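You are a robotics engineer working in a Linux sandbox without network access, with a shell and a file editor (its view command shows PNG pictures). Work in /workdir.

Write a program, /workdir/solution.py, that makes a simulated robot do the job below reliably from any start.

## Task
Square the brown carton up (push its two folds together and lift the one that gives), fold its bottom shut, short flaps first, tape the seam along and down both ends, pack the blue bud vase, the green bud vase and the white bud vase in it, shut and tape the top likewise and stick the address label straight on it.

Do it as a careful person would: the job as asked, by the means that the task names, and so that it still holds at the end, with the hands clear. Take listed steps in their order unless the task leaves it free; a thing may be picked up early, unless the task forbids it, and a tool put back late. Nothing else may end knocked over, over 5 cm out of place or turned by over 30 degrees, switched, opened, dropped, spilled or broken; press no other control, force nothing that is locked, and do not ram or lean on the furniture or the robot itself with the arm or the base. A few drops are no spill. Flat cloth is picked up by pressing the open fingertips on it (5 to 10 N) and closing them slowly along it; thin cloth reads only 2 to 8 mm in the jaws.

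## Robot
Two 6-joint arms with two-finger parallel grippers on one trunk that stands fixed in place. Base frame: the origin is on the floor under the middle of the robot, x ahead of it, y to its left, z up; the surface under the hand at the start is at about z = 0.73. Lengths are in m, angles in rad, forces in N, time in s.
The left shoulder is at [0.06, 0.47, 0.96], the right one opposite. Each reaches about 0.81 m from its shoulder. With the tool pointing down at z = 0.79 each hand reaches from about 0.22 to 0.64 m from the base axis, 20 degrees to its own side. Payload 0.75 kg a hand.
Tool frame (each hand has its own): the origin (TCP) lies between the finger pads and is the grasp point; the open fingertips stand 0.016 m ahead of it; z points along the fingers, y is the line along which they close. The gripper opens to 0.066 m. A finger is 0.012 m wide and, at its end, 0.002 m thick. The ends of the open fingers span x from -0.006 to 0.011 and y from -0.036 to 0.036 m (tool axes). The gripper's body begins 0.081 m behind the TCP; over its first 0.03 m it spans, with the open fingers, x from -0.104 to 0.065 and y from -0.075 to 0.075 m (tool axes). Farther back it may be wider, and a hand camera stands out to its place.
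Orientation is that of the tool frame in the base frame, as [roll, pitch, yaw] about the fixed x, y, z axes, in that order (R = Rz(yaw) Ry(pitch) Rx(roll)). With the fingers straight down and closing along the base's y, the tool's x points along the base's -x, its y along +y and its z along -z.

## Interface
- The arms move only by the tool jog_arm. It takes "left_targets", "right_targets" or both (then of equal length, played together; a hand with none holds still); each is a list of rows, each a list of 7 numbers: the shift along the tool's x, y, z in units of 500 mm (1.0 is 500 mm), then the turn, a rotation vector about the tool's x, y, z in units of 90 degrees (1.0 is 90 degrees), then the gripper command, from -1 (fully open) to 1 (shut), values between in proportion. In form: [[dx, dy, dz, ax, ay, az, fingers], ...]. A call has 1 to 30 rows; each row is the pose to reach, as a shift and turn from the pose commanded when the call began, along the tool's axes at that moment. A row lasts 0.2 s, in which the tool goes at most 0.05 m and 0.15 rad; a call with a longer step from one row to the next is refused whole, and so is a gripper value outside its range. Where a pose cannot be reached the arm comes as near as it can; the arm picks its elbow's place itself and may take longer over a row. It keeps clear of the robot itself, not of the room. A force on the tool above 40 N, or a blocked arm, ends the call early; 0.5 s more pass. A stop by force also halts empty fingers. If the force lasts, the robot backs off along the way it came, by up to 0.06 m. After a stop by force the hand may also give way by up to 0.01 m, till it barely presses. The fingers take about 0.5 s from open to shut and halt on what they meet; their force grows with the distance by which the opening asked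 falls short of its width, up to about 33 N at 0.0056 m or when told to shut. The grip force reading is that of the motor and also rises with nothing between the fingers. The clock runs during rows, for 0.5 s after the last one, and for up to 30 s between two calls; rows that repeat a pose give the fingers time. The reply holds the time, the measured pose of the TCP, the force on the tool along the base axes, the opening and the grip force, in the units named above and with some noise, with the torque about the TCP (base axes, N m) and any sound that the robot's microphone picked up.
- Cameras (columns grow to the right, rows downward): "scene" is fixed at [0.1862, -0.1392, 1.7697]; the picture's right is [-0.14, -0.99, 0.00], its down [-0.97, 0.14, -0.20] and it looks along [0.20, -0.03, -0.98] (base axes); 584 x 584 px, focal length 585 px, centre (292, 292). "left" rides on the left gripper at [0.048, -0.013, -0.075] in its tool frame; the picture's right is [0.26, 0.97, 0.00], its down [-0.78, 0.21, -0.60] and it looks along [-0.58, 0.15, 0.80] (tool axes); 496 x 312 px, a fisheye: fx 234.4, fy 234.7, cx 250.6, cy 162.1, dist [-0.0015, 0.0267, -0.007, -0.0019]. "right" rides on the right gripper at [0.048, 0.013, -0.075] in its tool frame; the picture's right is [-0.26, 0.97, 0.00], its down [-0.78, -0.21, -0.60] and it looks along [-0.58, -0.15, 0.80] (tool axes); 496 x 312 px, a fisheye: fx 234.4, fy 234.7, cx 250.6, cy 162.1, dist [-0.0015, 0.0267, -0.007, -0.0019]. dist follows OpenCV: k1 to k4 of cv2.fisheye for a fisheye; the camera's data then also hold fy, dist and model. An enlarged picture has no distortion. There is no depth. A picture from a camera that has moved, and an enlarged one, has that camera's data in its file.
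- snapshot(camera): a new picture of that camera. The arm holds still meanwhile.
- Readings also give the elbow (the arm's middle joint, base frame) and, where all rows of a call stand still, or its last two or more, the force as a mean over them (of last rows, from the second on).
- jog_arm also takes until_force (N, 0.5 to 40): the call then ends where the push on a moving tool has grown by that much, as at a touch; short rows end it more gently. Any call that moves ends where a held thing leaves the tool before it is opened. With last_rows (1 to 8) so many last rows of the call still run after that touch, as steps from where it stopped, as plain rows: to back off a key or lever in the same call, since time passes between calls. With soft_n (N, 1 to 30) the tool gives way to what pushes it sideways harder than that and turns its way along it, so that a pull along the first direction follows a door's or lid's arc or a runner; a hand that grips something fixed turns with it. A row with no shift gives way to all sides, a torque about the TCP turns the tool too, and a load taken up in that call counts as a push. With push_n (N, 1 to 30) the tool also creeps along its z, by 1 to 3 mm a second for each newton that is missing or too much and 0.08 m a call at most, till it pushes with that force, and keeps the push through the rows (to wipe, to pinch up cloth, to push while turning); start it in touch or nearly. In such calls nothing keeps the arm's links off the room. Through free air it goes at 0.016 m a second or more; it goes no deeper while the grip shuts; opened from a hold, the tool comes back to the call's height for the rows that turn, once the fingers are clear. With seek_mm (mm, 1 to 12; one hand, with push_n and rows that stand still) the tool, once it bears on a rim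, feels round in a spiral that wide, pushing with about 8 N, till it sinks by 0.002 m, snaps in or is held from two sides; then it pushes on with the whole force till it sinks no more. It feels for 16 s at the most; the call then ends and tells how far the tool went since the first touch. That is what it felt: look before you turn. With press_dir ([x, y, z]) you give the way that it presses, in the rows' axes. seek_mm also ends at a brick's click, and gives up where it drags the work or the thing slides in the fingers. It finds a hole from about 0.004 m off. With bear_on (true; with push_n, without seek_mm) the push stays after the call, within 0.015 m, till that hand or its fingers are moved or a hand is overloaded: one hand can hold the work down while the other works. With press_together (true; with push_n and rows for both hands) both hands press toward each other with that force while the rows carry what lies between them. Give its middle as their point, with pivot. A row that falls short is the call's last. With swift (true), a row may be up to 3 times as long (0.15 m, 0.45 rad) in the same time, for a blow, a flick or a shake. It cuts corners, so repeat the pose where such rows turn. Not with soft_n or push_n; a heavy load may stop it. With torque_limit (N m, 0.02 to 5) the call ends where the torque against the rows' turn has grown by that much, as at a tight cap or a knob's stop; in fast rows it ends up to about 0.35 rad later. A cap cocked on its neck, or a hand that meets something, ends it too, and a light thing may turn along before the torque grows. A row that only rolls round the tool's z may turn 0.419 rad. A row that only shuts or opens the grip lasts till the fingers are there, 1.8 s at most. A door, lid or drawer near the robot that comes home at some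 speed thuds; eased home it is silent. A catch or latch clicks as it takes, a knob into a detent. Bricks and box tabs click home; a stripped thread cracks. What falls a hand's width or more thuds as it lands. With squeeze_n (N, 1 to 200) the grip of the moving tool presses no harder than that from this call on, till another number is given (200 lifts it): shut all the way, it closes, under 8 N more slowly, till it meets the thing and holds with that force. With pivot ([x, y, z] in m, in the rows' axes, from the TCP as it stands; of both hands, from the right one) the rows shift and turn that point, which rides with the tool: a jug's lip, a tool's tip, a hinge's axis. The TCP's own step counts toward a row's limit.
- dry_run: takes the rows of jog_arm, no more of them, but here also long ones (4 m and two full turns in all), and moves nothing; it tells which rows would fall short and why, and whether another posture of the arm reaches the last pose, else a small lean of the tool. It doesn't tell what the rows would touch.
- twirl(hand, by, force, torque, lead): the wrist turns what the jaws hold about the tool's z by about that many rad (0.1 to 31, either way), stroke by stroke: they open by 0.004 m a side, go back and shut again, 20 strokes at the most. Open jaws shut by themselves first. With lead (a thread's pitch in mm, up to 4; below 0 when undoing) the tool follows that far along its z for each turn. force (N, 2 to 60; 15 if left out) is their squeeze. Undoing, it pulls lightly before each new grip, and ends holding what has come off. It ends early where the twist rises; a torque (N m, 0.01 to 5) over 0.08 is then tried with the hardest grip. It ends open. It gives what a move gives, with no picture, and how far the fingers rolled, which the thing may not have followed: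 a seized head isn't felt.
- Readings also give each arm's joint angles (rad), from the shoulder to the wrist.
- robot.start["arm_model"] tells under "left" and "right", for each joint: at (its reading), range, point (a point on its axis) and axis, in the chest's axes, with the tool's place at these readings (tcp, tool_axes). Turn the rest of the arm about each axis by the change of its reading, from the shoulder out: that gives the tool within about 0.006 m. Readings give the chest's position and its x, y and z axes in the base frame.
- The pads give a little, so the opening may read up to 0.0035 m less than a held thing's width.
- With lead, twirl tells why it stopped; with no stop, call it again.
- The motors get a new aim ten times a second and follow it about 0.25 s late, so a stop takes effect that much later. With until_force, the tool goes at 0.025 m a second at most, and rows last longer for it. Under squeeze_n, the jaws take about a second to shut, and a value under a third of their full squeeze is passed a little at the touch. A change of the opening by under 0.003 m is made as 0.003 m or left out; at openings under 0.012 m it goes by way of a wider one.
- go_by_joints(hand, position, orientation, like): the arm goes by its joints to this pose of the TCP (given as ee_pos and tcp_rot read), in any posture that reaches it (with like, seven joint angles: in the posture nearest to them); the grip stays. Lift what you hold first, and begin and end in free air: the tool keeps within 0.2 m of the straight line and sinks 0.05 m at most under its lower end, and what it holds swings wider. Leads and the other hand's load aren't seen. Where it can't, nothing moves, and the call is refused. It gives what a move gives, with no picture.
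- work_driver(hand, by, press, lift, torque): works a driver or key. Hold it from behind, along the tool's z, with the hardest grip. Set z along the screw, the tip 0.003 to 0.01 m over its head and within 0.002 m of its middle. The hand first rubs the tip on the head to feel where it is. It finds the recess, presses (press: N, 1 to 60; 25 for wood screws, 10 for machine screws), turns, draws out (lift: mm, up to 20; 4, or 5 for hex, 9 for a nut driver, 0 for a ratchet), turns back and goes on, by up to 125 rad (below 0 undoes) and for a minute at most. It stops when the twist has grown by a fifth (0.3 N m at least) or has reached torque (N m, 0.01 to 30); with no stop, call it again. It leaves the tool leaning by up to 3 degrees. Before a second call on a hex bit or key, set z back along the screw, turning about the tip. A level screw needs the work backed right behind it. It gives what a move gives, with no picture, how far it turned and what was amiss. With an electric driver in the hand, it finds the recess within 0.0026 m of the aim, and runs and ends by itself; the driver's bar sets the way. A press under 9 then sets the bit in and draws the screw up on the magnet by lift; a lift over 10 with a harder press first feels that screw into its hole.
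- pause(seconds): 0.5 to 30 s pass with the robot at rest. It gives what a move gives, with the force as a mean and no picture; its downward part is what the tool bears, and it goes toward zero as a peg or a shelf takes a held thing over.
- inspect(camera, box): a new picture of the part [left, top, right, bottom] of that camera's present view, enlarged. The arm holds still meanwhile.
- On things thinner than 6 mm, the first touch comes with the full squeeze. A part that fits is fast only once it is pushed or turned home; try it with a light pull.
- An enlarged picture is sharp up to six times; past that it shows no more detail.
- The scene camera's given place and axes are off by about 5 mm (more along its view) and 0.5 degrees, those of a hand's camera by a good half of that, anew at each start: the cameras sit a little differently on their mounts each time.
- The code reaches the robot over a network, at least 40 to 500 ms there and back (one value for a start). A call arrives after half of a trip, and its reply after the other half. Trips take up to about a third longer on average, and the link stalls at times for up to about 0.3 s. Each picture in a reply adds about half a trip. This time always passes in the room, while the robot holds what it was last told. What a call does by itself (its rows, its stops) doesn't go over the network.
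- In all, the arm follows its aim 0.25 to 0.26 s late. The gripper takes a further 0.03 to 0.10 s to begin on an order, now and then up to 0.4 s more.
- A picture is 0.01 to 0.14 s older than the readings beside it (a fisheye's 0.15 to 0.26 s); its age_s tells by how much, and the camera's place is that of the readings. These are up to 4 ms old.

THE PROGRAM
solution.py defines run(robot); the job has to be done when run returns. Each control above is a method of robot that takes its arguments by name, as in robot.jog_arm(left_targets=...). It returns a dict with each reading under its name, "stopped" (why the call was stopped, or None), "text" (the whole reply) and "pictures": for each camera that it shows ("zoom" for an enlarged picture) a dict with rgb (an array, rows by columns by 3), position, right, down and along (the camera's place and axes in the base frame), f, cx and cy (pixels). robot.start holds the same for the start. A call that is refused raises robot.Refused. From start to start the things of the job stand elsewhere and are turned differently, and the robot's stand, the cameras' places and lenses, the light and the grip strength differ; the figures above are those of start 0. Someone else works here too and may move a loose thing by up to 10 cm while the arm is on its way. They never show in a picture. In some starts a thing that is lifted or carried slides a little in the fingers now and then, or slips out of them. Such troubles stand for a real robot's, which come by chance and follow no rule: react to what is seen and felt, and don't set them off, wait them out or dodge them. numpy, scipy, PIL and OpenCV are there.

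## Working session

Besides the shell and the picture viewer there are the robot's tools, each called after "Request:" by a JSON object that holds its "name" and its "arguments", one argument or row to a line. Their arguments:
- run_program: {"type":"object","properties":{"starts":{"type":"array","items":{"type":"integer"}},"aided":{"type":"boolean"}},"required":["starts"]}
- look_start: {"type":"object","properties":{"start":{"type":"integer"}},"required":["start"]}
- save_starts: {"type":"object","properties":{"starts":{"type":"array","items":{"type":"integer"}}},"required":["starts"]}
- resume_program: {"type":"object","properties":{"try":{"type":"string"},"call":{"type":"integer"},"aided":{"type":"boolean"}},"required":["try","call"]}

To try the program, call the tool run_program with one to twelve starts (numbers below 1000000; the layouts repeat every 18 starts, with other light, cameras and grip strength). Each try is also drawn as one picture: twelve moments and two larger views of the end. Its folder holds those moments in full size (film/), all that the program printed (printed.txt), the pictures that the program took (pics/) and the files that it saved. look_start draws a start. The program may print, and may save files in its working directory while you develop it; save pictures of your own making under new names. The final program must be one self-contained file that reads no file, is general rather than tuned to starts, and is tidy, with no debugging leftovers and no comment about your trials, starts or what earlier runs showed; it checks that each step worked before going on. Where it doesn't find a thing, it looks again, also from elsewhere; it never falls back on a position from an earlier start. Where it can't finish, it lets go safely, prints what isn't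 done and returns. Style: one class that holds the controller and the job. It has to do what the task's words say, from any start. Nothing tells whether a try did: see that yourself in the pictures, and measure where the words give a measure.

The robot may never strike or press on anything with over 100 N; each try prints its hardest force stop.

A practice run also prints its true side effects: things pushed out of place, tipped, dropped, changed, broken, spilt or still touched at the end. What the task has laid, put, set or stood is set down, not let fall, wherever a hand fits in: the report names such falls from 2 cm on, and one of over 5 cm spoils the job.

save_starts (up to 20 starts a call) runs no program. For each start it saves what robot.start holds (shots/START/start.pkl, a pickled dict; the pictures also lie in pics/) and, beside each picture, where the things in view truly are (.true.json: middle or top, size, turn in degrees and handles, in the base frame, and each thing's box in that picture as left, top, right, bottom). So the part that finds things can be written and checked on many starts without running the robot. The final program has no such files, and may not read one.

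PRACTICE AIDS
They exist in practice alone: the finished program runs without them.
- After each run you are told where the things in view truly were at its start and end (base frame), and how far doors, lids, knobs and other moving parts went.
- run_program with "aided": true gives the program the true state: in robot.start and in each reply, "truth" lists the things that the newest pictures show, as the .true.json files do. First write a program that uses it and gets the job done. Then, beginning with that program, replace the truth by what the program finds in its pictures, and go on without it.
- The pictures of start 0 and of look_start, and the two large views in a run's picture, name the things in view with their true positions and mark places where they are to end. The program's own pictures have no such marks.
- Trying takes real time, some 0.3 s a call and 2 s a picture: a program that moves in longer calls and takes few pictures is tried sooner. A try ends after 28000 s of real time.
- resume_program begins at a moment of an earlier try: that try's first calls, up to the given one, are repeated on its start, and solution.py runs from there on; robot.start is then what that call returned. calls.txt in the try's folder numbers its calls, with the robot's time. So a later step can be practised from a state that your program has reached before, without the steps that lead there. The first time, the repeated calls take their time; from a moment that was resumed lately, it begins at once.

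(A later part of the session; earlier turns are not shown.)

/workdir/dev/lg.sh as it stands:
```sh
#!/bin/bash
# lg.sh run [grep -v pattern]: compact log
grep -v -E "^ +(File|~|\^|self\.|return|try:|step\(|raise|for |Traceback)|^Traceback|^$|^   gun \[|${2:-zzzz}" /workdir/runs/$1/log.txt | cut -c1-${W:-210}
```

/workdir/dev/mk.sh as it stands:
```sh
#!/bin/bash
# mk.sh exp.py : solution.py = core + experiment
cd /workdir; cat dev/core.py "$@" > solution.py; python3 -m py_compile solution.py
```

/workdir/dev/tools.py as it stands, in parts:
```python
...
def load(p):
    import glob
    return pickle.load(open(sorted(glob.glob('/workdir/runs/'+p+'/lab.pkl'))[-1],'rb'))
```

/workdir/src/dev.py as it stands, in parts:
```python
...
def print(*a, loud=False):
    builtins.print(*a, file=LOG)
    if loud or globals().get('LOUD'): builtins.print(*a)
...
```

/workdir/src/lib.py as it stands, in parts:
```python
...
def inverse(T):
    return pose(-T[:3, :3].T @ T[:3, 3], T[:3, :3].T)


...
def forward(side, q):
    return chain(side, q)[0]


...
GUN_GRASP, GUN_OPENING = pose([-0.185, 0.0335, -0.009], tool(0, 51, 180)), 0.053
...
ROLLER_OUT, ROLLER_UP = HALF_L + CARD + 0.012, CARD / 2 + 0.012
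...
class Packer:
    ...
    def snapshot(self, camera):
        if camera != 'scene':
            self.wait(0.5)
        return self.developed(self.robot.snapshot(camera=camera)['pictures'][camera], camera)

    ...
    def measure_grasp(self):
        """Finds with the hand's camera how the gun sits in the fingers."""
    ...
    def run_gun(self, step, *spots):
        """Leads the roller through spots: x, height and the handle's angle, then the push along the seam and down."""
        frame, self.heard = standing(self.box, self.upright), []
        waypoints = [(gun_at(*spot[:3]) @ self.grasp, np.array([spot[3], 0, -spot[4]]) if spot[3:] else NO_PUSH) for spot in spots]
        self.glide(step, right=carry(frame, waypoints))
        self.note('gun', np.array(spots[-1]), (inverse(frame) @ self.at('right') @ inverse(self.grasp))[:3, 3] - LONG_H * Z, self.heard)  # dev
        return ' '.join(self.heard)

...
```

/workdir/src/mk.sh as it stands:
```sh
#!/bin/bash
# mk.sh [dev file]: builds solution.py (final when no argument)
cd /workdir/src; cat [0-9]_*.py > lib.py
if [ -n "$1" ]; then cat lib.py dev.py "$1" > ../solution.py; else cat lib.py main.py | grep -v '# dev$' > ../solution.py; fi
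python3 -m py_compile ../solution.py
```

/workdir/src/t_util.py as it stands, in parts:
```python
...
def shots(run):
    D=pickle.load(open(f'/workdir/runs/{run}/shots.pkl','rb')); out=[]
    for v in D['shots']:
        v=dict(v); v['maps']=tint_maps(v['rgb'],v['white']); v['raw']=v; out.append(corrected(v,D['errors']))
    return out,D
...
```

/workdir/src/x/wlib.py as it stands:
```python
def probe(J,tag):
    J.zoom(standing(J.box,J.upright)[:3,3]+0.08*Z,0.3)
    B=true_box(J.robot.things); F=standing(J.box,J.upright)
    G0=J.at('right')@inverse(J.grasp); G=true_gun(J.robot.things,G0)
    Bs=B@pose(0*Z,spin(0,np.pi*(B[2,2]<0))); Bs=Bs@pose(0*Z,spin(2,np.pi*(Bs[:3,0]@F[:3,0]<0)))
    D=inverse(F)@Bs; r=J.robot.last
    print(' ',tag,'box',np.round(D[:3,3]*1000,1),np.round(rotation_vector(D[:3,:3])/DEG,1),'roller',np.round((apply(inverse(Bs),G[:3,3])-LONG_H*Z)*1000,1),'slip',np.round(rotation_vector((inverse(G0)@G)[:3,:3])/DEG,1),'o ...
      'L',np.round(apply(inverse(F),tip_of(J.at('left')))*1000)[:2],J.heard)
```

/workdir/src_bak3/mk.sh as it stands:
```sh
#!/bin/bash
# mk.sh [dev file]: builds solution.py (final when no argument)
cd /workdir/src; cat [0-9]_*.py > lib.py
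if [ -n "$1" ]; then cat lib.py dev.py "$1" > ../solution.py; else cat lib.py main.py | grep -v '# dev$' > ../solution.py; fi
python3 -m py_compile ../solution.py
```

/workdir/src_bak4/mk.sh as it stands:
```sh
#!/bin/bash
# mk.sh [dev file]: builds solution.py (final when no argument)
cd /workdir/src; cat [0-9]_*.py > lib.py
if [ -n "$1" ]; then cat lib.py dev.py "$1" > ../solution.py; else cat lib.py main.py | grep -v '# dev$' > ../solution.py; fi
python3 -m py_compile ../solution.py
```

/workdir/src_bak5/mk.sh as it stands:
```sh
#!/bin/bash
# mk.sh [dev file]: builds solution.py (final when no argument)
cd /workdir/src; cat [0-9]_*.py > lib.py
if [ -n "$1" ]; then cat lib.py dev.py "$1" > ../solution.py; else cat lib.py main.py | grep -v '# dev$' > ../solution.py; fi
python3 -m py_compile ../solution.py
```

Request:
{"name": "resume_program", "arguments": {
  "try": "106_start4007",
  "call": 436,
  "aided": true
}}

```text
start 4007: the program ran to its end; ended at 687 s after 53 calls; force stops 0; side effects: parcel back bottom is still touched; parcel gun is still touched; picture: runs/107_start4007/film.png
truly, at the start (base frame, m): brown carton middle [0.388, -0.334, 0.732], turned -63.0 degrees; bud vase middle [0.373, 0.011, 0.777], turned -93.0 degrees; brown carton inside top [0.351, -0.353, 0.798], turned -63.0 degrees; bud vase middle [0.371, 0.107, 0.777], turned -93.0 degrees; bud vase middle [0.29, 0.058, 0.777], turned -93.0 degrees; address label middle [0.477, -0.059, 0.805], turned -80.0 degrees; brown carton left bottom flap middle [0.303, -0.338, 0.738], turned to 0.0 degrees (shut 90.0, open 0.0); brown carton front bottom flap middle [0.316, -0.371, 0.732], turned to 0.0 degrees (shut 90.0, open 0.0); brown carton left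 wall middle [0.372, -0.302, 0.738], turned to 2.0 degrees (shut 90.0, open 0.0); brown carton back bottom flap middle [0.376, -0.486, 0.74], turned to 0.0 degrees (shut 90.0, open 0.0); brown carton back wall middle [0.448, -0.449, 0.74], turned to 178.0 degrees (shut 90.0, open 0.0); vase board middle [0.333, 0.061, 0.736], turned 87.0 degrees; brown carton left top flap middle [0.441, -0.267, 0.738], turned to 0.0 degrees (shut 90.0, open 0.0); brown carton front top flap middle [0.46, -0.296, 0.732], turned to 0.0 degrees (shut 90.0, open 0.0); brown carton back top flap middle [0.52, -0.412, 0.74], turned to 0.0 degrees (shut 90.0, open 0.0); label feeder middle [0.508, -0.054, 0.767], turned -80.0 degrees
truly, at the end (base frame, m): brown carton middle [0.347, -0.256, 0.844], turned -37.0 degrees; bud vase middle [0.376, 0.052, 0.777], turned -93.0 degrees; brown carton inside top [0.387, -0.203, 0.886], turned -37.0 degrees; bud vase middle [0.374, 0.149, 0.777], turned -93.0 degrees; bud vase middle [0.293, 0.1, 0.777], turned -93.0 degrees; address label middle [0.477, -0.059, 0.805], turned -80.0 degrees; brown carton back bottom flap middle [0.41, -0.177, 0.892], turned to 90.4 degrees (shut 90.0, open 0.0); brown carton left bottom flap middle [0.333, -0.163, 0.888], turned to 90.6 degrees (shut 90.0, open 0.0); red tape gun middle [0.188, -0.043, 1.071], turned -32.0 degrees; brown carton front bottom flap middle [0.367, -0.23, 0.892], turned to 90.2 degrees (shut 90.0, open 0.0); brown carton back wall middle [0.429, -0.151, 0.844], turned to 91.4 degrees (shut 90.0, open 0.0); brown carton left wall middle [0.307, -0.142, 0.844], turned to 88.6 degrees (shut 90.0, open 0.0); brown carton right bottom flap middle [0.444, -0.244, 0.887], turned to 91.1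 degrees (shut 90.0, open 0.0); brown carton left top flap middle [0.312, -0.146, 0.767], turned to 11.2 degrees (shut 90.0, open 0.0); brown carton back top flap middle [0.432, -0.148, 0.762], turned to -6.6 degrees (shut 90.0, open 0.0); brown carton right wall middle [0.47, -0.265, 0.844], turned to 88.6 degrees (shut 90.0, open 0.0)
truly, parts that move: brown carton left bottom flap turns from 90 (shut) to 0 (open) degrees: 0 at the start, 0 to 90.6 on the way, 90.6 at the end; brown carton front bottom flap turns from 90 (shut) to 0 (open) degrees: 0 at the start, 0 to 90.4 on the way, 90.2 at the end; brown carton left wall turns from 90 (shut) to 0 (open) degrees: 2 at the start, 2 to 88.7 on the way, 88.6 at the end; brown carton back bottom flap turns from 90 (shut) to 0 (open) degrees: 0 at the start, 0 to 90.4 on the way, 90.4 at the end; brown carton back wall turns from 90 (shut) to 0 (open) degrees: 178 at the start, 91.3 to 178 on the way, 91.4 at the end; brown carton left top flap turns from 90 (shut) to 0 (open) degrees: 0 at the start, 0 to 11.3 on the way, 11.2 at the end; brown carton front top flap turns from 90 (shut) to 0 (open) degrees: 0 at the start, 0 to 1.5 on the way, 1.5 at the end; brown carton back top flap turns from 90 (shut) to 0 (open) degrees: 0 at the start, -6.6 to 0 on the way, -6.6 at the end
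end 686.7 calls 489 real 35 step 5
```

```bash
cd /workdir; W=230 dev/lg.sh 107_start4007 | tail -46
```

```text
  touch box [-0.5 -1.9 -0.2] [ 0.1 -0.   0.3] roller [118.3  -0.1  -7.3] slip [-0.8  0.7 -0. ] op 0.0218 20 L [ 33. -22.] []
  press 6 box [-0.5 -1.9 -0.1] [ 0.1 -0.1  0.3] roller [116.2   2.2 -17.4] slip [ 0.4  0.7 -2.6] op 0.0224 21 L [ 33. -22.] []
   slip [ 1.071 -0.837  0.665] [-0.43  -1.593  2.648] 0.975
     measured box [-0.8 -1.9 -0.1] [ 0.2 -0.   0.4] roller [116.9   2.2 -17.5] slip [-1.3 -1.  -0.7] op 0.0224 22 L [ 33. -22.] []
  press 7 box [-0.8 -1.9 -0.1] [ 0.2 -0.   0.4] roller [117.1  10.4 -20.4] slip [-0.5 -0.9 -3.6] op 0.0230 20 L [ 33. -22.] []
   slip [ 0.851 -1.049 -0.344] [-0.657 -1.72   2.908] 1.0
     measured box [-0.8 -1.9 -0.1] [ 0.2 -0.   0.4] roller [116.6  11.5 -20. ] slip [-3.3 -2.7 -1. ] op 0.0230 21 L [ 33. -22.] []
  press 8 box [-0.8 -1.9 -0.1] [ 0.2 -0.   0.4] roller [117.4  18.8 -20.1] slip [-0.3 -3.2 -2.5] op 0.0237 21 L [ 34. -21.] []
   slip [-0.076  0.204 -0.925] [-0.103  1.322  3.171] 1.0
     measured box [-0.8 -1.9 -0.1] [ 0.2 -0.   0.4] roller [117.8  20.3 -20. ] slip [-2.3 -2.6 -0.4] op 0.0237 20 L [ 34. -21.] []
  press 10 box [-0.8 -1.8 -0.1] [ 0.1 -0.   0.3] roller [117.7  25.3 -21.5] slip [ 2.2 -5.1 -1.8] op 0.0246 21 L [ 35. -21.] []
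   slip [-0.219  0.804  0.508] [0.137 1.268 3.638] 1.0
     measured box [-0.8 -1.8 -0.1] [ 0.1 -0.   0.3] roller [118.3  24.1 -22. ] slip [ 0.6 -4.3 -0.2] op 0.0246 21 L [ 35. -21.] []
  press 12 box [-0.8 -1.8 -0.1] [ 0.1 -0.   0.3] roller [119.3  29.5 -24.6] slip [ 4.7 -6.3 -2.2] op 0.0262 21 L [ 35. -21.] []
   slip [ 0.206  0.813 -0.661] [0.071 1.508 4.151] 1.0
     measured box [-0.9 -1.7 -0.1] [ 0.1 -0.   0.2] roller [119.1  29.6 -24.8] slip [ 1.6 -5.   0.4] op 0.0262 21 L [ 35. -21.] []
  clear box [-0.9 -1.7 -0.2] [0.1 0.1 0.2] roller [114.2   4.2   6.5] slip [-4.5 -0.6  4.7] op 0.0234 21 L [ 35. -21.] []
  touch box [-0.9 -1.7 -0.1] [ 0.1 -0.   0.2] roller [116.4   3.6 -18.7] slip [-4.2 -1.   4.5] op 0.0237 21 L [ 35. -21.] ['heard: rip']
  press 6 box [-1.  -1.8 -0.1] [ 0.1 -0.   0.3] roller [116.2   8.1 -26.9] slip [-2.6 -2.1  2.4] op 0.0246 21 L [ 35. -21.] []
   slip [ 0.11  -0.552  0.326] [-0.083  2.089 -3.079] 1.0
     measured box [-1.1 -1.9 -0.1] [ 0.2 -0.   0.3] roller [116.5   8.1 -27.5] slip [-0.8  0.1 -0.3] op 0.0250 21 L [ 35. -21.] []
  press 7 box [-1.1 -1.9 -0.1] [ 0.2 -0.   0.3] roller [116.8   6.8 -36.9] slip [-0.4  0.4 -0.4] op 0.0250 21 L [ 35. -21.] []
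   slip [-0.136 -0.111 -0.532] [-0.106  1.111  0.057] 0.9230769230769231
     measured box [-1.1 -1.9 -0.1] [ 0.2 -0.   0.3] roller [116.2   7.6 -36.9] slip [-0.5  1.2 -0.3] op 0.0250 21 L [ 35. -21.] []
  press 8 box [-1.1 -1.9 -0.1] [ 0.2 -0.1  0.3] roller [115.6   5.4 -38.9] slip [ 0.5  0.5 -0.5] op 0.0250 20 L [ 35. -21.] ['heard: rip']
   slip [-0.114  0.15  -0.411] [0.037 0.406 0.497] 1.0
     measured box [-1.1 -1.9 -0.1] [ 0.2 -0.1  0.3] roller [116.    5.5 -38.9] slip [-0.2  0.9 -0.4] op 0.0250 21 L [ 35. -21.] ['heard: rip']
  clear box [-1.1 -1.9 -0.2] [0.2 0.  0.3] roller [119.2 -13.1 -22.9] slip [-3.5  3.8  2.2] op 0.0234 21 L [ 35. -21.] []
   >> 485 ['heard: snap']
  away box [-1.1 -1.9 -0.2] [0.2 0.  0.3] roller [183.7 -12.3  46.6] slip [-3.8  3.8  2.7] op 0.0234 21 L [ 35. -21.] ['heard: snap']
   slip [0.709 0.032 0.526] [ 0.19   1.612 -1.934] 0.9615384615384616
     measured box [-1.1 -1.9 -0.2] [0.2 0.  0.3] roller [185.  -12.5  47.2] slip [-3.1  5.4  1.1] op 0.0234 21 L [ 35. -21.] ['heard: snap']
end 686.7 calls 489 real 35 step 5
```

```bash
cd /workdir/src; cat x/wlib.py - > x/w4.py <<'E'
STATE='106_start4007/near'
def experiment(J):
    self=J
    clear, touch = ROLLER_OUT + 0.008, ROLLER_OUT
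    def trial(name,a,spots,step=0.005,z0=-0.012):
        self.run_gun(0.012,(clear+0.01,0.02,a),(clear,z0,a)); self.measure_grasp(); self.run_gun(0.012,(clear,z0,a))
        h=self.run_gun(step,*spots); probe(J,name)
        h+=self.run_gun(0.006,(clear+0.005,spots[-1][1],a))
        h+=self.run_gun(0.02,(0.19,0.0365,45),(0.17,0.08,85)); self.measure_grasp(); print('=====',name,h,self.opening['right'])
    def slide(a,f,d,z0=-0.012,z1=-0.036): return [(touch,z0,a),(touch,z0-0.004,a,-f,d),(touch,z1,a,-f,d)]
    trial('slide 15 f4',15,slide(15,4,1))
    trial('slide 15 f4',15,slide(15,4,1))
    trial('slide 22 f4',22,slide(22,4,1))
    trial('slide 22 f6',22,slide(22,6,1))
    trial('slide 30 f4',30,slide(30,4,1))
    trial('slide 30 f6',30,slide(30,6,1))
    trial('dab 15 f6',15,[(touch,-0.025,15),(touch,-0.025,15,-6,0)],z0=-0.025)
    trial('dab 22 f6',22,[(touch,-0.025,22),(touch,-0.025,22,-6,0)],z0=-0.025)
E
./mk.sh x/w4.py
```

```text
(no output)
```

Request:
{"name": "resume_program", "arguments": {
  "try": "106_start4007",
  "call": 436,
  "aided": true
}}

```text
start 4007: the program ran to its end; ended at 774 s after 80 calls; force stops 0; side effects: parcel back bottom is still touched; parcel gun is still touched; picture: runs/108_start4007/film.png
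truly, at the start (base frame, m): brown carton middle [0.388, -0.334, 0.732], turned -63.0 degrees; bud vase middle [0.373, 0.011, 0.777], turned -93.0 degrees; brown carton inside top [0.351, -0.353, 0.798], turned -63.0 degrees; bud vase middle [0.371, 0.107, 0.777], turned -93.0 degrees; bud vase middle [0.29, 0.058, 0.777], turned -93.0 degrees; address label middle [0.477, -0.059, 0.805], turned -80.0 degrees; brown carton left bottom flap middle [0.303, -0.338, 0.738], turned to 0.0 degrees (shut 90.0, open 0.0); brown carton front bottom flap middle [0.316, -0.371, 0.732], turned to 0.0 degrees (shut 90.0, open 0.0); brown carton left wall middle [0.372, -0.302, 0.738], turned to 2.0 degrees (shut 90.0, open 0.0); brown carton back bottom flap middle [0.376, -0.486, 0.74], turned to 0.0 degrees (shut 90.0, open 0.0); brown carton back wall middle [0.448, -0.449, 0.74], turned to 178.0 degrees (shut 90.0, open 0.0); vase board middle [0.333, 0.061, 0.736], turned 87.0 degrees; brown carton left top flap middle [0.441, -0.267, 0.738], turned to 0.0 degrees (shut 90.0, open 0.0); brown carton front top flap middle [0.46, -0.296, 0.732], turned to 0.0 degrees (shut 90.0, open 0.0); brown carton back top flap middle [0.52, -0.412, 0.74], turned to 0.0 degrees (shut 90.0, open 0.0); label feeder middle [0.508, -0.054, 0.767], turned -80.0 degrees
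truly, at the end (base frame, m): brown carton middle [0.347, -0.256, 0.844], turned -37.0 degrees; bud vase middle [0.376, 0.052, 0.777], turned -93.0 degrees; brown carton inside top [0.387, -0.202, 0.886], turned -37.0 degrees; bud vase middle [0.374, 0.149, 0.777], turned -93.0 degrees; bud vase middle [0.293, 0.1, 0.777], turned -93.0 degrees; address label middle [0.477, -0.059, 0.805], turned -80.0 degrees; brown carton back bottom flap middle [0.409, -0.177, 0.892], turned to 90.4 degrees (shut 90.0, open 0.0); brown carton left bottom flap middle [0.333, -0.162, 0.888], turned to 90.6 degrees (shut 90.0, open 0.0); brown carton front bottom flap middle [0.367, -0.229, 0.892], turned to 90.0 degrees (shut 90.0, open 0.0); brown carton back wall middle [0.429, -0.151, 0.844], turned to 91.4 degrees (shut 90.0, open 0.0); red tape gun middle [0.285, -0.116, 1.118], turned -6.0 degrees; brown carton left wall middle [0.307, -0.142, 0.844], turned to 88.6 degrees (shut 90.0, open 0.0); brown carton right bottom flap middle [0.443, -0.244, 0.887], turned to 91.1 degrees (shut 90.0, open 0.0); brown carton back top flap middle [0.432, -0.148, 0.762], turned to -6.6 degrees (shut 90.0, open 0.0); brown carton right wall middle [0.469, -0.264, 0.844], turned to 88.6 degrees (shut 90.0, open 0.0); label feeder middle [0.508, -0.053, 0.767], turned -80.0 degrees
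truly, parts that move: brown carton left bottom flap turns from 90 (shut) to 0 (open) degrees: 0 at the start, 0 to 90.6 on the way, 90.6 at the end; brown carton front bottom flap turns from 90 (shut) to 0 (open) degrees: 0 at the start, 0 to 90.3 on the way, 90 at the end; brown carton left wall turns from 90 (shut) to 0 (open) degrees: 2 at the start, 2 to 88.6 on the way, 88.6 at the end; brown carton back bottom flap turns from 90 (shut) to 0 (open) degrees: 0 at the start, 0 to 90.4 on the way, 90.4 at the end; brown carton back wall turns from 90 (shut) to 0 (open) degrees: 178 at the start, 91.4 to 178 on the way, 91.4 at the end; brown carton left top flap turns from 90 (shut) to 0 (open) degrees: 0 at the start, 0 to 11.2 on the way, 11.1 at the end; brown carton front top flap turns from 90 (shut) to 0 (open) degrees: 0 at the start, 0 to 0 on the way, 0 at the end; brown carton back top flap turns from 90 (shut) to 0 (open) degrees: 0 at the start, -6.6 to 0 on the way, -6.6 at the end
end 774.4 calls 516 real 84 step 5
```

```bash
cd /workdir; W=230 dev/lg.sh 108_start4007 '   slip\|>>' | grep -v "^   slip\|>>" | tail -46
```

```text
  slide 15 f4 box [-0.8 -1.9 -0.1] [ 0.2 -0.   0.4] roller [115.7   5.4 -37.2] slip [-0.4 -0.5 -0.8] op 0.0218 20 L [ 33. -22.] []
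===== slide 15 f4 heard: snap 0.0221
  slide 15 f4 box [-0.8 -1.9 -0.1] [ 0.2 -0.   0.4] roller [116.6   6.8 -36.5] slip [-0.2 -1.9 -0.6] op 0.0221 21 L [ 35. -21.] ['heard: rip, rip']
===== slide 15 f4 heard: rip, ripheard: snap 0.0221
  slide 22 f4 box [-0.8 -1.9 -0.1] [ 0.2 -0.   0.4] roller [116.4   8.  -38. ] slip [-0.8 -1.3 -0.7] op 0.0221 21 L [ 35. -21.] []
===== slide 22 f4  0.0221
  slide 22 f6 box [-0.8 -1.8 -0.1] [ 0.1 -0.   0.3] roller [117.7  18.6 -43.6] slip [ 2.5 -5.3 -2.7] op 0.0230 20 L [ 35. -21.] []
===== slide 22 f6  0.0224
  slide 30 f4 box [-0.8 -1.8 -0.1] [ 0.1 -0.   0.3] roller [116.8   5.8 -41.9] slip [ 0.2 -1.1 -2.3] op 0.0224 21 L [ 35. -21.] []
===== slide 30 f4  0.0224
  slide 30 f6 box [-0.8 -1.8 -0.2] [0.1 0.1 0.3] roller [117.6  12.3 -44. ] slip [-0.3 -2.2 -3.5] op 0.0230 21 L [ 35. -21.] []
===== slide 30 f6  0.023
  dab 15 f6 box [-0.8 -1.8 -0.1] [ 0.1 -0.   0.3] roller [116.3   4.9 -26.5] slip [-1.9 -0.6 -0.9] op 0.0230 20 L [ 35. -21.] ['heard: rip']
===== dab 15 f6 heard: ripheard: snap 0.0221
  dab 22 f6 box [-0.8 -1.8 -0.2] [0.1 0.1 0.3] roller [116.   -9.3 -30.6] slip [ 1.2  2.7 -3.3] op 0.0230 21 L [ 35. -21.] []
===== dab 22 f6  0.0221
end 774.4 calls 516 real 84 step 5
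```

```bash
cd /workdir/src
cat x/wlib.py - > x/w5.py <<'E'
STATE='106_start4007/near'
def experiment(J):
    self=J
    clear, touch = ROLLER_OUT + 0.008, ROLLER_OUT
    def trial(name,a,step,over,z=-0.025,run=0.025):
        self.run_gun(0.02,(clear+0.02,0.02,a),(touch+run,z,a)); self.measure_grasp(); self.run_gun(0.012,(touch+run,z,a))
        hs=[]
        for k in range(3):
            hs.append(self.run_gun(step,(touch-over,z,a),(touch+run,z,a)))
            if 'rip' in hs[-1]: break
        probe(J,name)
        h=self.run_gun(0.02,(0.19,0.0365,45),(0.17,0.08,85)); self.measure_grasp(); print('=====',name,step,over,hs,h,self.opening['right'])
    trial('tap',30,0.02,0.006)
    trial('tap',30,0.02,0.012)
    trial('tap',30,0.045,0.012)
    trial('tap',30,0.045,0.018)
    trial('tap',30,0.01,0.012)
    trial('tap',22,0.02,0.010)
    trial('tap',22,0.045,0.015)
E
./mk.sh x/w5.py
```

```text
(no output)
```

Request:
{"name": "resume_program", "arguments": {
  "try": "106_start4007",
  "call": 436,
  "aided": true
}}

```text
start 4007: the program ran to its end; ended at 753 s after 76 calls; force stops 0; side effects: parcel back bottom is still touched; parcel gun is still touched; picture: runs/109_start4007/film.png
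truly, at the start (base frame, m): brown carton middle [0.388, -0.334, 0.732], turned -63.0 degrees; bud vase middle [0.373, 0.011, 0.777], turned -93.0 degrees; brown carton inside top [0.351, -0.353, 0.798], turned -63.0 degrees; bud vase middle [0.371, 0.107, 0.777], turned -93.0 degrees; bud vase middle [0.29, 0.058, 0.777], turned -93.0 degrees; address label middle [0.477, -0.059, 0.805], turned -80.0 degrees; brown carton left bottom flap middle [0.303, -0.338, 0.738], turned to 0.0 degrees (shut 90.0, open 0.0); brown carton front bottom flap middle [0.316, -0.371, 0.732], turned to 0.0 degrees (shut 90.0, open 0.0); brown carton left wall middle [0.372, -0.302, 0.738], turned to 2.0 degrees (shut 90.0, open 0.0); brown carton back bottom flap middle [0.376, -0.486, 0.74], turned to 0.0 degrees (shut 90.0, open 0.0); brown carton back wall middle [0.448, -0.449, 0.74], turned to 178.0 degrees (shut 90.0, open 0.0); vase board middle [0.333, 0.061, 0.736], turned 87.0 degrees; brown carton left top flap middle [0.441, -0.267, 0.738], turned to 0.0 degrees (shut 90.0, open 0.0); brown carton front top flap middle [0.46, -0.296, 0.732], turned to 0.0 degrees (shut 90.0, open 0.0); brown carton back top flap middle [0.52, -0.412, 0.74], turned to 0.0 degrees (shut 90.0, open 0.0); label feeder middle [0.508, -0.054, 0.767], turned -80.0 degrees
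truly, at the end (base frame, m): brown carton middle [0.347, -0.256, 0.844], turned -37.0 degrees; bud vase middle [0.376, 0.052, 0.777], turned -93.0 degrees; brown carton inside top [0.387, -0.202, 0.886], turned -37.0 degrees; bud vase middle [0.374, 0.149, 0.777], turned -93.0 degrees; bud vase middle [0.293, 0.1, 0.777], turned -93.0 degrees; address label middle [0.477, -0.059, 0.805], turned -80.0 degrees; brown carton back bottom flap middle [0.409, -0.177, 0.892], turned to 90.4 degrees (shut 90.0, open 0.0); brown carton left bottom flap middle [0.333, -0.162, 0.888], turned to 90.6 degrees (shut 90.0, open 0.0); brown carton front bottom flap middle [0.367, -0.229, 0.892], turned to 90.1 degrees (shut 90.0, open 0.0); brown carton back wall middle [0.429, -0.151, 0.844], turned to 91.4 degrees (shut 90.0, open 0.0); brown carton left wall middle [0.307, -0.142, 0.844], turned to 88.6 degrees (shut 90.0, open 0.0); red tape gun middle [0.284, -0.116, 1.124], turned -12.0 degrees; brown carton right bottom flap middle [0.443, -0.244, 0.887], turned to 91.1 degrees (shut 90.0, open 0.0); brown carton back top flap middle [0.431, -0.148, 0.762], turned to -6.5 degrees (shut 90.0, open 0.0); brown carton right wall middle [0.469, -0.264, 0.844], turned to 88.6 degrees (shut 90.0, open 0.0); label feeder middle [0.508, -0.053, 0.767], turned -80.0 degrees
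truly, parts that move: brown carton left bottom flap turns from 90 (shut) to 0 (open) degrees: 0 at the start, 0 to 90.6 on the way, 90.6 at the end; brown carton front bottom flap turns from 90 (shut) to 0 (open) degrees: 0 at the start, 0 to 90.3 on the way, 90.1 at the end; brown carton left wall turns from 90 (shut) to 0 (open) degrees: 2 at the start, 2 to 88.6 on the way, 88.6 at the end; brown carton back bottom flap turns from 90 (shut) to 0 (open) degrees: 0 at the start, 0 to 90.4 on the way, 90.4 at the end; brown carton back wall turns from 90 (shut) to 0 (open) degrees: 178 at the start, 91.4 to 178 on the way, 91.4 at the end; brown carton left top flap turns from 90 (shut) to 0 (open) degrees: 0 at the start, 0 to 11.2 on the way, 11.1 at the end; brown carton front top flap turns from 90 (shut) to 0 (open) degrees: 0 at the start, 0 to 0 on the way, 0 at the end; brown carton back top flap turns from 90 (shut) to 0 (open) degrees: 0 at the start, -6.5 to 0 on the way, -6.5 at the end
end 752.7 calls 512 real 73 step 5
```

```bash
cd /workdir; W=230 dev/lg.sh 109_start4007 | grep -v "^   slip\|>>" | tail -46
```

```text
  tap box [-0.8 -1.9 -0.2] [0.2 0.1 0.4] roller [143.2   1.2 -21.1] slip [ 0.1 -0.2 -0.4] op 0.0218 20 L [ 33. -22.] []
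===== tap 0.02 0.006 ['', '', ''] heard: snap 0.0218
  tap box [-0.8 -1.9 -0.2] [0.2 0.1 0.4] roller [145.7   0.4 -24.1] slip [-0.1 -0.6 -1.2] op 0.0218 21 L [ 35. -21.] []
===== tap 0.02 0.012 ['', '', '']  0.0218
  tap box [-0.8 -1.9 -0.2] [0.2 0.1 0.4] roller [143.6   4.5 -21.7] slip [-0.7 -1.3 -0.2] op 0.0218 21 L [ 35. -21.] []
===== tap 0.045 0.012 ['', '', '']  0.0218
  tap box [-0.8 -1.9 -0.2] [0.2 0.1 0.4] roller [149.3   3.5 -30.3] slip [-0.  -1.1 -3.3] op 0.0224 21 L [ 35. -21.] ['heard: rip']
===== tap 0.045 0.018 ['', 'heard: rip'] heard: snap 0.0221
  tap box [-0.8 -1.9 -0.2] [0.2 0.1 0.4] roller [146.8  -1.9 -30.9] slip [ 0.7  0.3 -3.1] op 0.0224 21 L [ 35. -21.] []
===== tap 0.01 0.012 ['', '', '']  0.0221
  tap box [-0.8 -1.9 -0.2] [0.2 0.1 0.4] roller [143.7  -3.7 -21.9] slip [-2.1  1.4 -0.2] op 0.0221 21 L [ 35. -21.] []
===== tap 0.02 0.01 ['', '', '']  0.0221
  tap box [-0.8 -1.9 -0.2] [0.2 0.1 0.4] roller [143.1  -2.9 -21.9] slip [-2.   1.4 -0.3] op 0.0221 21 L [ 35. -21.] []
===== tap 0.045 0.015 ['', '', '']  0.0221
end 752.7 calls 512 real 73 step 5
```

```bash
cd /workdir/src; cat x/wlib.py - > x/w6.py <<'E'
STATE='106_start4007/near'
def experiment(J):
    self=J
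    clear, touch = ROLLER_OUT + 0.008, ROLLER_OUT
    def trial(name,a,step,over,f,z=-0.025,run=0.035):
        out=[]
        for k in range(3):
            self.run_gun(0.02,(clear+0.03,0.02,a),(touch+run,z,a)); self.measure_grasp(); self.run_gun(0.012,(touch+run,z,a))
            p=(touch-over,z,a,-f,0)
            h=self.run_gun(step,p,p,(touch+0.01,z,a))
            if k==0: probe(J,name)
            h2=self.run_gun(0.03,(0.19,0.0365,45),(0.17,0.08,75)); self.measure_grasp(); out.append(('rip' in h,'snap' in h2,self.opening['right']))
        print('=====',name,a,step,over,f,out)
    trial('tap',30,0.045,0.003,4.9)
    trial('tap',30,0.045,0.008,4.9)
    trial('tap',22,0.045,0.003,4.9)
    trial('tap',22,0.045,0.008,4.9)
    trial('tap',22,0.025,0.008,4.9)
E
./mk.sh x/w6.py
```

```text
(no output)
```

Request:
{"name": "resume_program", "arguments": {
  "try": "106_start4007",
  "call": 436,
  "aided": true
}}

```text
start 4007: the program ran to its end; ended at 811 s after 125 calls; force stops 0; side effects: parcel back bottom is still touched; parcel gun is still touched; picture: runs/110_start4007/film.png
truly, at the start (base frame, m): brown carton middle [0.388, -0.334, 0.732], turned -63.0 degrees; bud vase middle [0.373, 0.011, 0.777], turned -93.0 degrees; brown carton inside top [0.351, -0.353, 0.798], turned -63.0 degrees; bud vase middle [0.371, 0.107, 0.777], turned -93.0 degrees; bud vase middle [0.29, 0.058, 0.777], turned -93.0 degrees; address label middle [0.477, -0.059, 0.805], turned -80.0 degrees; brown carton left bottom flap middle [0.303, -0.338, 0.738], turned to 0.0 degrees (shut 90.0, open 0.0); brown carton front bottom flap middle [0.316, -0.371, 0.732], turned to 0.0 degrees (shut 90.0, open 0.0); brown carton left wall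 middle [0.372, -0.302, 0.738], turned to 2.0 degrees (shut 90.0, open 0.0); brown carton back bottom flap middle [0.376, -0.486, 0.74], turned to 0.0 degrees (shut 90.0, open 0.0); brown carton back wall middle [0.448, -0.449, 0.74], turned to 178.0 degrees (shut 90.0, open 0.0); vase board middle [0.333, 0.061, 0.736], turned 87.0 degrees; brown carton left top flap middle [0.441, -0.267, 0.738], turned to 0.0 degrees (shut 90.0, open 0.0); brown carton front top flap middle [0.46, -0.296, 0.732], turned to 0.0 degrees (shut 90.0, open 0.0); brown carton back top flap middle [0.52, -0.412, 0.74], turned to 0.0 degrees (shut 90.0, open 0.0); label feeder middle [0.508, -0.054, 0.767], turned -80.0 degrees
truly, at the end (base frame, m): brown carton middle [0.356, -0.263, 0.844], turned -36.0 degrees; bud vase middle [0.376, 0.052, 0.777], turned -93.0 degrees; brown carton inside top [0.395, -0.209, 0.886], turned -36.0 degrees; bud vase middle [0.374, 0.149, 0.777], turned -93.0 degrees; bud vase middle [0.293, 0.1, 0.777], turned -93.0 degrees; address label middle [0.477, -0.059, 0.805], turned -80.0 degrees; brown carton left bottom flap middle [0.34, -0.17, 0.888], turned to 90.6 degrees (shut 90.0, open 0.0); brown carton back bottom flap middle [0.417, -0.183, 0.892], turned to 90.4 degrees (shut 90.0, open 0.0); red tape gun middle [0.264, -0.101, 1.127], turned -29.0 degrees; brown carton front bottom flap middle [0.375, -0.236, 0.892], turned to 89.9 degrees (shut 90.0, open 0.0); brown carton left wall middle [0.313, -0.15, 0.844], turned to 88.6 degrees (shut 90.0, open 0.0); brown carton back wall middle [0.436, -0.156, 0.844], turned to 91.4 degrees (shut 90.0, open 0.0); brown carton right bottom flap middle [0.452, -0.249, 0.887], turned to 91.1 degrees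 (shut 90.0, open 0.0); brown carton back top flap middle [0.438, -0.153, 0.762], turned to -7.2 degrees (shut 90.0, open 0.0); brown carton right wall middle [0.479, -0.269, 0.844], turned to 88.6 degrees (shut 90.0, open 0.0); label feeder middle [0.508, -0.053, 0.767], turned -80.0 degrees
truly, parts that move: brown carton left bottom flap turns from 90 (shut) to 0 (open) degrees: 0 at the start, 0 to 90.6 on the way, 90.6 at the end; brown carton front bottom flap turns from 90 (shut) to 0 (open) degrees: 0 at the start, 0 to 90.3 on the way, 89.9 at the end; brown carton left wall turns from 90 (shut) to 0 (open) degrees: 2 at the start, 2 to 88.6 on the way, 88.6 at the end; brown carton back bottom flap turns from 90 (shut) to 0 (open) degrees: 0 at the start, 0 to 90.4 on the way, 90.4 at the end; brown carton back wall turns from 90 (shut) to 0 (open) degrees: 178 at the start, 91.4 to 178 on the way, 91.4 at the end; brown carton left top flap turns from 90 (shut) to 0 (open) degrees: 0 at the start, 0 to 11.2 on the way, 11 at the end; brown carton front top flap turns from 90 (shut) to 0 (open) degrees: 0 at the start, 0 to 0 on the way, 0 at the end; brown carton back top flap turns from 90 (shut) to 0 (open) degrees: 0 at the start, -7.2 to 0 on the way, -7.2 at the end
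end 810.9 calls 561 real 125 step 5
```

```bash
cd /workdir; W=230 dev/lg.sh 110_start4007 | grep -v "^   slip\|>>" | tail -46
```

```text
  tap box [-0.8 -1.9 -0.2] [0.2 0.1 0.4] roller [133.    1.  -28.5] slip [-0.3 -0.1 -2.7] op 0.0221 21 L [ 33. -22.] []
===== tap 30 0.045 0.003 4.9 [(False, True, 0.0221), (False, False, 0.0227), (False, False, 0.023)]
  tap box [-1.1 -1.9 -0.2] [0.2 0.  0.3] roller [132.9  14.1 -27.2] slip [ 3.5 -4.9 -1.5] op 0.0237 22 L [ 35. -21.] ['heard: rip']
===== tap 30 0.045 0.008 4.9 [(True, True, 0.023), (True, True, 0.023), (True, True, 0.023)]
  tap box [-4.7 -1.8 -0.2] [0.1 0.1 0.8] roller [128.8  -5.9 -21.5] slip [0.5 0.4 0.2] op 0.0227 21 L [ 35. -21.] ['heard: rip']
===== tap 22 0.045 0.003 4.9 [(True, True, 0.0227), (True, True, 0.0227), (True, True, 0.0227)]
  tap box [-7.7 -2.  -0.2] [0.2 0.1 1.4] roller [134.   -3.1 -21.9] slip [ 0.8 -0.5 -0.3] op 0.0227 21 L [ 35. -21.] ['heard: rip']
===== tap 22 0.045 0.008 4.9 [(True, True, 0.0224), (True, True, 0.0224), (True, True, 0.0224)]
  tap box [-9.9 -1.8 -0.2] [0.1 0.1 1.4] roller [135.6  -9.6 -22. ] slip [ 0.7  1.5 -0.2] op 0.0224 21 L [ 35. -21.] ['heard: rip']
===== tap 22 0.025 0.008 4.9 [(True, True, 0.0224), (True, True, 0.0224), (True, True, 0.0224)]
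end 810.9 calls 561 real 125 step 5
```

```bash
cd /workdir; sed -n 396,416p runs/104_start4006/calls.txt | cut -c1-220; ls runs/104_start4006/film; grep -B2 -A3 "snap, rip" runs/104_start4009/log.txt | cut -c1-120; W=200 dev/lg.sh 104_start4010 | awk '/STEP 9/{f=1} /STEP 10/{f=0} f'
```

```text
396 713.0 s pause
397 713.3 s snapshot
398 714.7 s jog_arm
399 715.7 s jog_arm
400 716.0 s inspect
401 719.1 s jog_arm
402 720.8 s jog_arm
403 727.6 s jog_arm
404 731.2 s jog_arm
405 732.3 s go_by_joints
406 733.3 s go_by_joints
407 734.7 s jog_arm
408 736.3 s jog_arm
409 739.5 s jog_arm
410 740.5 s go_by_joints
411 741.5 s go_by_joints
412 742.9 s jog_arm
413 743.9 s go_by_joints
414 745.0 s go_by_joints
415 747.1 s go_by_joints
416 749.4 s jog_arm
00_0s.png
01_47s.png
02_82s.png
03_126s.png
04_179s.png
05_297s.png
06_398s.png
07_586s.png
08_685s.png
09_844s.png
10_980s.png
11_1178s.png
   gun [ 0.123 -0.021 31.   ] [ 0.12   0.    -0.018] ['heard: rip']
   gun [ 0.123 -0.032 30.   ] [ 0.12   0.    -0.028] []
   >> 841 ['heard: snap, rip']
   gun [ 0.123 -0.032 30.   ] [ 0.121  0.    -0.029] ['heard: snap, rip']
   >> 842 ['heard: snap']
   gun [ 0.19   0.036 45.   ] [ 0.188 -0.002  0.04 ] ['heard: snap']
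  ended l [ 0.387 -0.131  0.835] e[-2 -2  2] F[ 0  0 18] r [0.18  0.029 1.013] e[1 0 2] F[  0   0 -11]
STEP 9 packing the green vase
   watch [0.01, 0.0, 0.32, 0.38]
   box [ 0.397 -0.17 ] [142.416  89.365   1.86   -2.548   0.358 -19.153] [] 0.8589743589743589
   vase green [-1.2  3.4  0. ]
   vase green [-1.2  0.6  0. ]
   neck 0.0197
   >> 657 ['stopped in row 5 (right hand): the held thing left the tool; the commanded pose is now the measured one']
Trouble with packing the green vase: a vase is not in the fingers.
TROUBLE 9 call 663 <run_path>.Trouble: a vase is not in the fingers
<run_path>.Trouble: a vase is not in the fingers
   l [0.167 0.255 0.986] e[-3  3  1] F[ 0 -1 -1] r [ 0.426 -0.155  0.973] e[ 0 -1 -2] F[ 7  7 -1]
 [1232] trouble:  
  things []
   watch [0.0, 0.36, 0.51]
   box [ 0.396 -0.17 ] [142.299  89.766   2.429  -2.637  -0.307 -19.535] [0.71, 0.32, 0.31, 0.37, 0.37] 0.8863157894736842
   packed green [0.99, 0.0, 0.24]
   packed green [0.9, 0.01, 0.37]
   packed green [0.98, 0.01, 0.18]
   vase green [-1.2  3.   0. ]
   vase green [-1.6  1.   0. ]
   neck 0.0197
   still [-3.231  1.543] [-0.261 -1.67   0.     0.778 -4.199 -1.139] 0.8993288590604027
  down l [0.166 0.255 0.985] e[-3  3 -1] F[ 2 -3 -1] r [ 0.427 -0.151  0.791] e[-1  1 -1] F[-9 -8  2]
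   packed green [0.99, 0.97, 0.14]
 [1333] after:  
MARK m10 call 730 t 1335.9
```

View /workdir/runs/104_start4006/film.png

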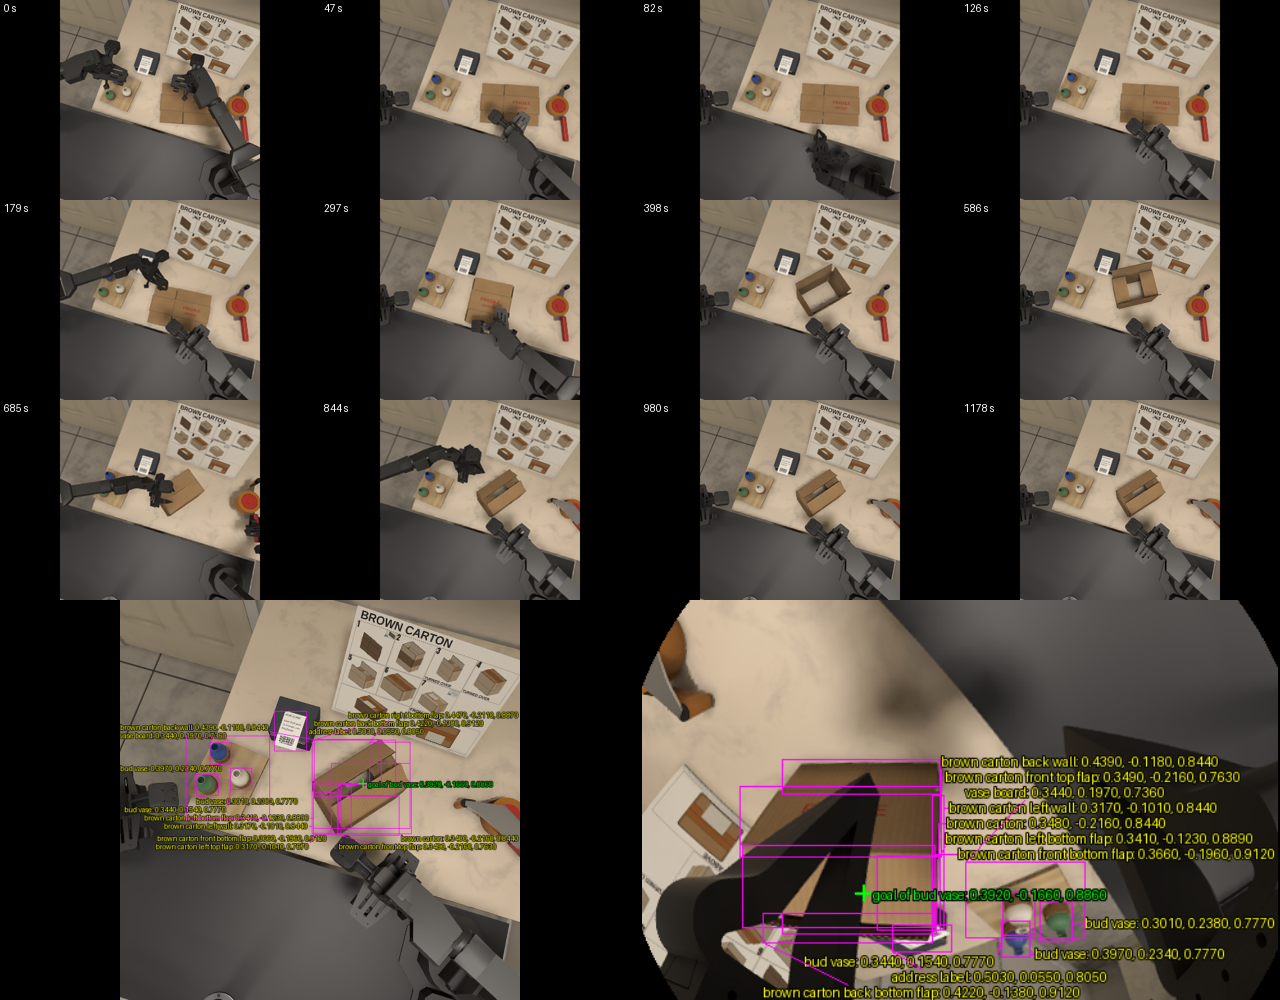

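```bash
cd /workdir/src; cat > x/w7.py <<'E'
def experiment(J):
    for k in range(2):
        r=J.robot.snapshot(camera='right'); r=J.robot.snapshot(camera='scene')
    r=J.robot.pause(seconds=0.5)
    print([(t['name'],t['centre'],t.get('tilt'),t.get('yaw'),t.get('foot_top_z')) for t in J.robot.things if 'gun' in t['name']], r['right_ee_pos'], r['right_tcp_rot'], r['right_opening'], r['right_grasp_force'],loud=True)
E
./mk.sh x/w7.py; cat > t44.py <<'E'
from t_util import *
D=pickle.load(open('/workdir/runs/104_start4006/shots.pkl','rb'))
L=[l for l in D['log'] if l[0]=='right' and l[5] in('trouble',)]
for l in L[:9]:
    T=forward('right',l[2]); G=T@inverse(GUN_GRASP); print(l[1],l[2],T[:3,3],'gunx',G[:3,0],'gunz',G[:3,2],l[6])
E
python3 t44.py
```

```text
jog [ 0.436 -0.124  1.648  0.351  0.756 -0.595] [ 0.469 -0.228  1.157] gunx [ 0.099 -0.064 -0.993] gunz [-0.674 -0.738 -0.02 ] 0.4
joints [-0.447 -0.058  2.505  1.23   0.518  1.121] [ 0.389 -0.524  0.878] gunx [0.884 0.468 0.001] gunz [-0.042  0.076  0.996] 0.4
jog [-0.504 -0.059  2.557  1.292  0.504  1.243] [ 0.372 -0.536  0.867] gunx [ 0.961  0.275 -0.006] gunz [ 0.018 -0.04   0.999] 0.4
jog [-0.51   0.103  2.594  1.66   0.489  0.82 ] [ 0.37  -0.536  0.826] gunx [ 0.961  0.276 -0.004] gunz [ 0.016 -0.04   0.999] 0.4
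joints [-0.513  0.286  2.571  2.005  0.592  0.433] [ 0.386 -0.538  0.797] gunx [0.958 0.278 0.07 ] gunz [-0.058 -0.053  0.997] 0.4
joints [-0.513  0.29   2.571  2.011  0.599  0.422] [ 0.387 -0.537  0.797] gunx [0.956 0.282 0.075] gunz [-0.063 -0.053  0.997] 0.4
jog [-0.517 -0.302  2.578  1.986  0.564  0.452] [ 0.415 -0.559  0.993] gunx [0.842 0.34  0.419] gunz [-0.505  0.226  0.833] 0.4
jog [ 1.098 -0.339  2.112 -0.002  1.372  0.002] [ 0.174 -0.248  1.003] gunx [-0.355 -0.694 -0.627] gunz [-0.288 -0.557  0.779] 0.4
jog [ 1.103 -0.34   2.11  -0.003  1.374 -0.002] [ 0.173 -0.247  1.004] gunx [-0.348 -0.697 -0.627] gunz [-0.284 -0.56   0.779] 0.4
```

Request:
{"name": "resume_program", "arguments": {
  "try": "104_start4006",
  "call": 403,
  "aided": true
}}

```text
start 4006: the program ran to its end; ended at 731 s after 5 calls; force stops 0; side effects: parcel gun is still touched; picture: runs/111_start4006/film.png
truly, at the start (base frame, m): brown carton middle [0.365, -0.179, 0.732], turned -77.0 degrees; bud vase middle [0.392, 0.193, 0.777], turned -6.0 degrees; brown carton inside top [0.324, -0.188, 0.798], turned -77.0 degrees; bud vase middle [0.295, 0.196, 0.777], turned -6.0 degrees; bud vase middle [0.34, 0.112, 0.777], turned -6.0 degrees; address label middle [0.503, 0.055, 0.805], turned -90.0 degrees; brown carton left wall middle [0.358, -0.145, 0.738], turned to 2.0 degrees (shut 90.0, open 0.0); brown carton left top flap middle [0.433, -0.128, 0.738], turned to 0.0 degrees (shut 90.0, open 0.0); brown carton left bottom flap middle [0.282, -0.162, 0.738], turned to 0.0 degrees (shut 90.0, open 0.0); brown carton front top flap middle [0.445, -0.161, 0.732], turned to 0.0 degrees (shut 90.0, open 0.0); brown carton front bottom flap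 middle [0.286, -0.197, 0.732], turned to 0.0 degrees (shut 90.0, open 0.0); vase board middle [0.339, 0.156, 0.736], turned 174.0 degrees; brown carton back wall middle [0.393, -0.306, 0.74], turned to 178.0 degrees (shut 90.0, open 0.0); brown carton back top flap middle [0.473, -0.288, 0.74], turned to 0.0 degrees (shut 90.0, open 0.0); brown carton back bottom flap middle [0.314, -0.324, 0.74], turned to 0.0 degrees (shut 90.0, open 0.0); label feeder middle [0.535, 0.055, 0.767], turned -90.0 degrees
truly, at the end (base frame, m): brown carton middle [0.36, -0.209, 0.844], turned -37.0 degrees; bud vase middle [0.397, 0.234, 0.777], turned -7.0 degrees; brown carton inside top [0.4, -0.156, 0.886], turned -37.0 degrees; bud vase middle [0.301, 0.238, 0.777], turned -7.0 degrees; bud vase middle [0.344, 0.154, 0.777], turned -7.0 degrees; address label middle [0.503, 0.055, 0.805], turned -90.0 degrees; red tape gun middle [0.446, -0.427, 0.927], turned 65.0 degrees; brown carton back bottom flap middle [0.427, -0.125, 0.912], turned to 53.2 degrees (shut 90.0, open 0.0); brown carton left bottom flap middle [0.347, -0.115, 0.89], turned to 87.4 degrees (shut 90.0, open 0.0); brown carton front bottom flap middle [0.376, -0.188, 0.912], turned to 53.2 degrees (shut 90.0, open 0.0); brown carton left wall middle [0.321, -0.094, 0.844], turned to 89.0 degrees (shut 90.0, open 0.0); brown carton right bottom flap middle [0.456, -0.198, 0.887], turned to 92.5 degrees (shut 90.0, open 0.0); brown carton back wall middle [0.443, -0.104, 0.844], turned to 91.0 degrees (shut 90.0, open 0.0); brown carton right wall middle [0.482, -0.218, 0.844], turned to 89.0 degrees (shut 90.0, open 0.0); brown carton left top flap middle [0.321, -0.094, 0.767], turned to -0.0 degrees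 (shut 90.0, open 0.0); brown carton back top flap middle [0.442, -0.105, 0.763], turned to 1.2 degrees (shut 90.0, open 0.0)
truly, parts that move: brown carton left wall turns from 90 (shut) to 0 (open) degrees: 2 at the start, 2 to 135 on the way, 89 at the end; brown carton left top flap turns from 90 (shut) to 0 (open) degrees: 0 at the start, 0 to 0 on the way, -0 at the end; brown carton left bottom flap turns from 90 (shut) to 0 (open) degrees: 0 at the start, 0 to 141.1 on the way, 87.4 at the end; brown carton front top flap turns from 90 (shut) to 0 (open) degrees: 0 at the start, 0 to 2.7 on the way, 0.7 at the end; brown carton front bottom flap turns from 90 (shut) to 0 (open) degrees: 0 at the start, -21.4 to 90.5 on the way, 53.2 at the end; brown carton back wall turns from 90 (shut) to 0 (open) degrees: 178 at the start, 45 to 178 on the way, 91 at the end; brown carton back top flap turns from 90 (shut) to 0 (open) degrees: 0 at the start, -0.2 to 1.2 on the way, 1.2 at the end; brown carton back bottom flap turns from 90 (shut) to 0 (open) degrees: 0 at the start, -29.1 to 90.5 on the way, 53.2 at the end
[('red tape gun', [0.446, -0.427, 0.927], 37, 65.0, [0.835, 1.018])] [0.4453, -0.4686, 0.9342] [2.524, -0.448, 1.534] 0.0218 33.2
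end 730.6 calls 5 real 4 step None
```

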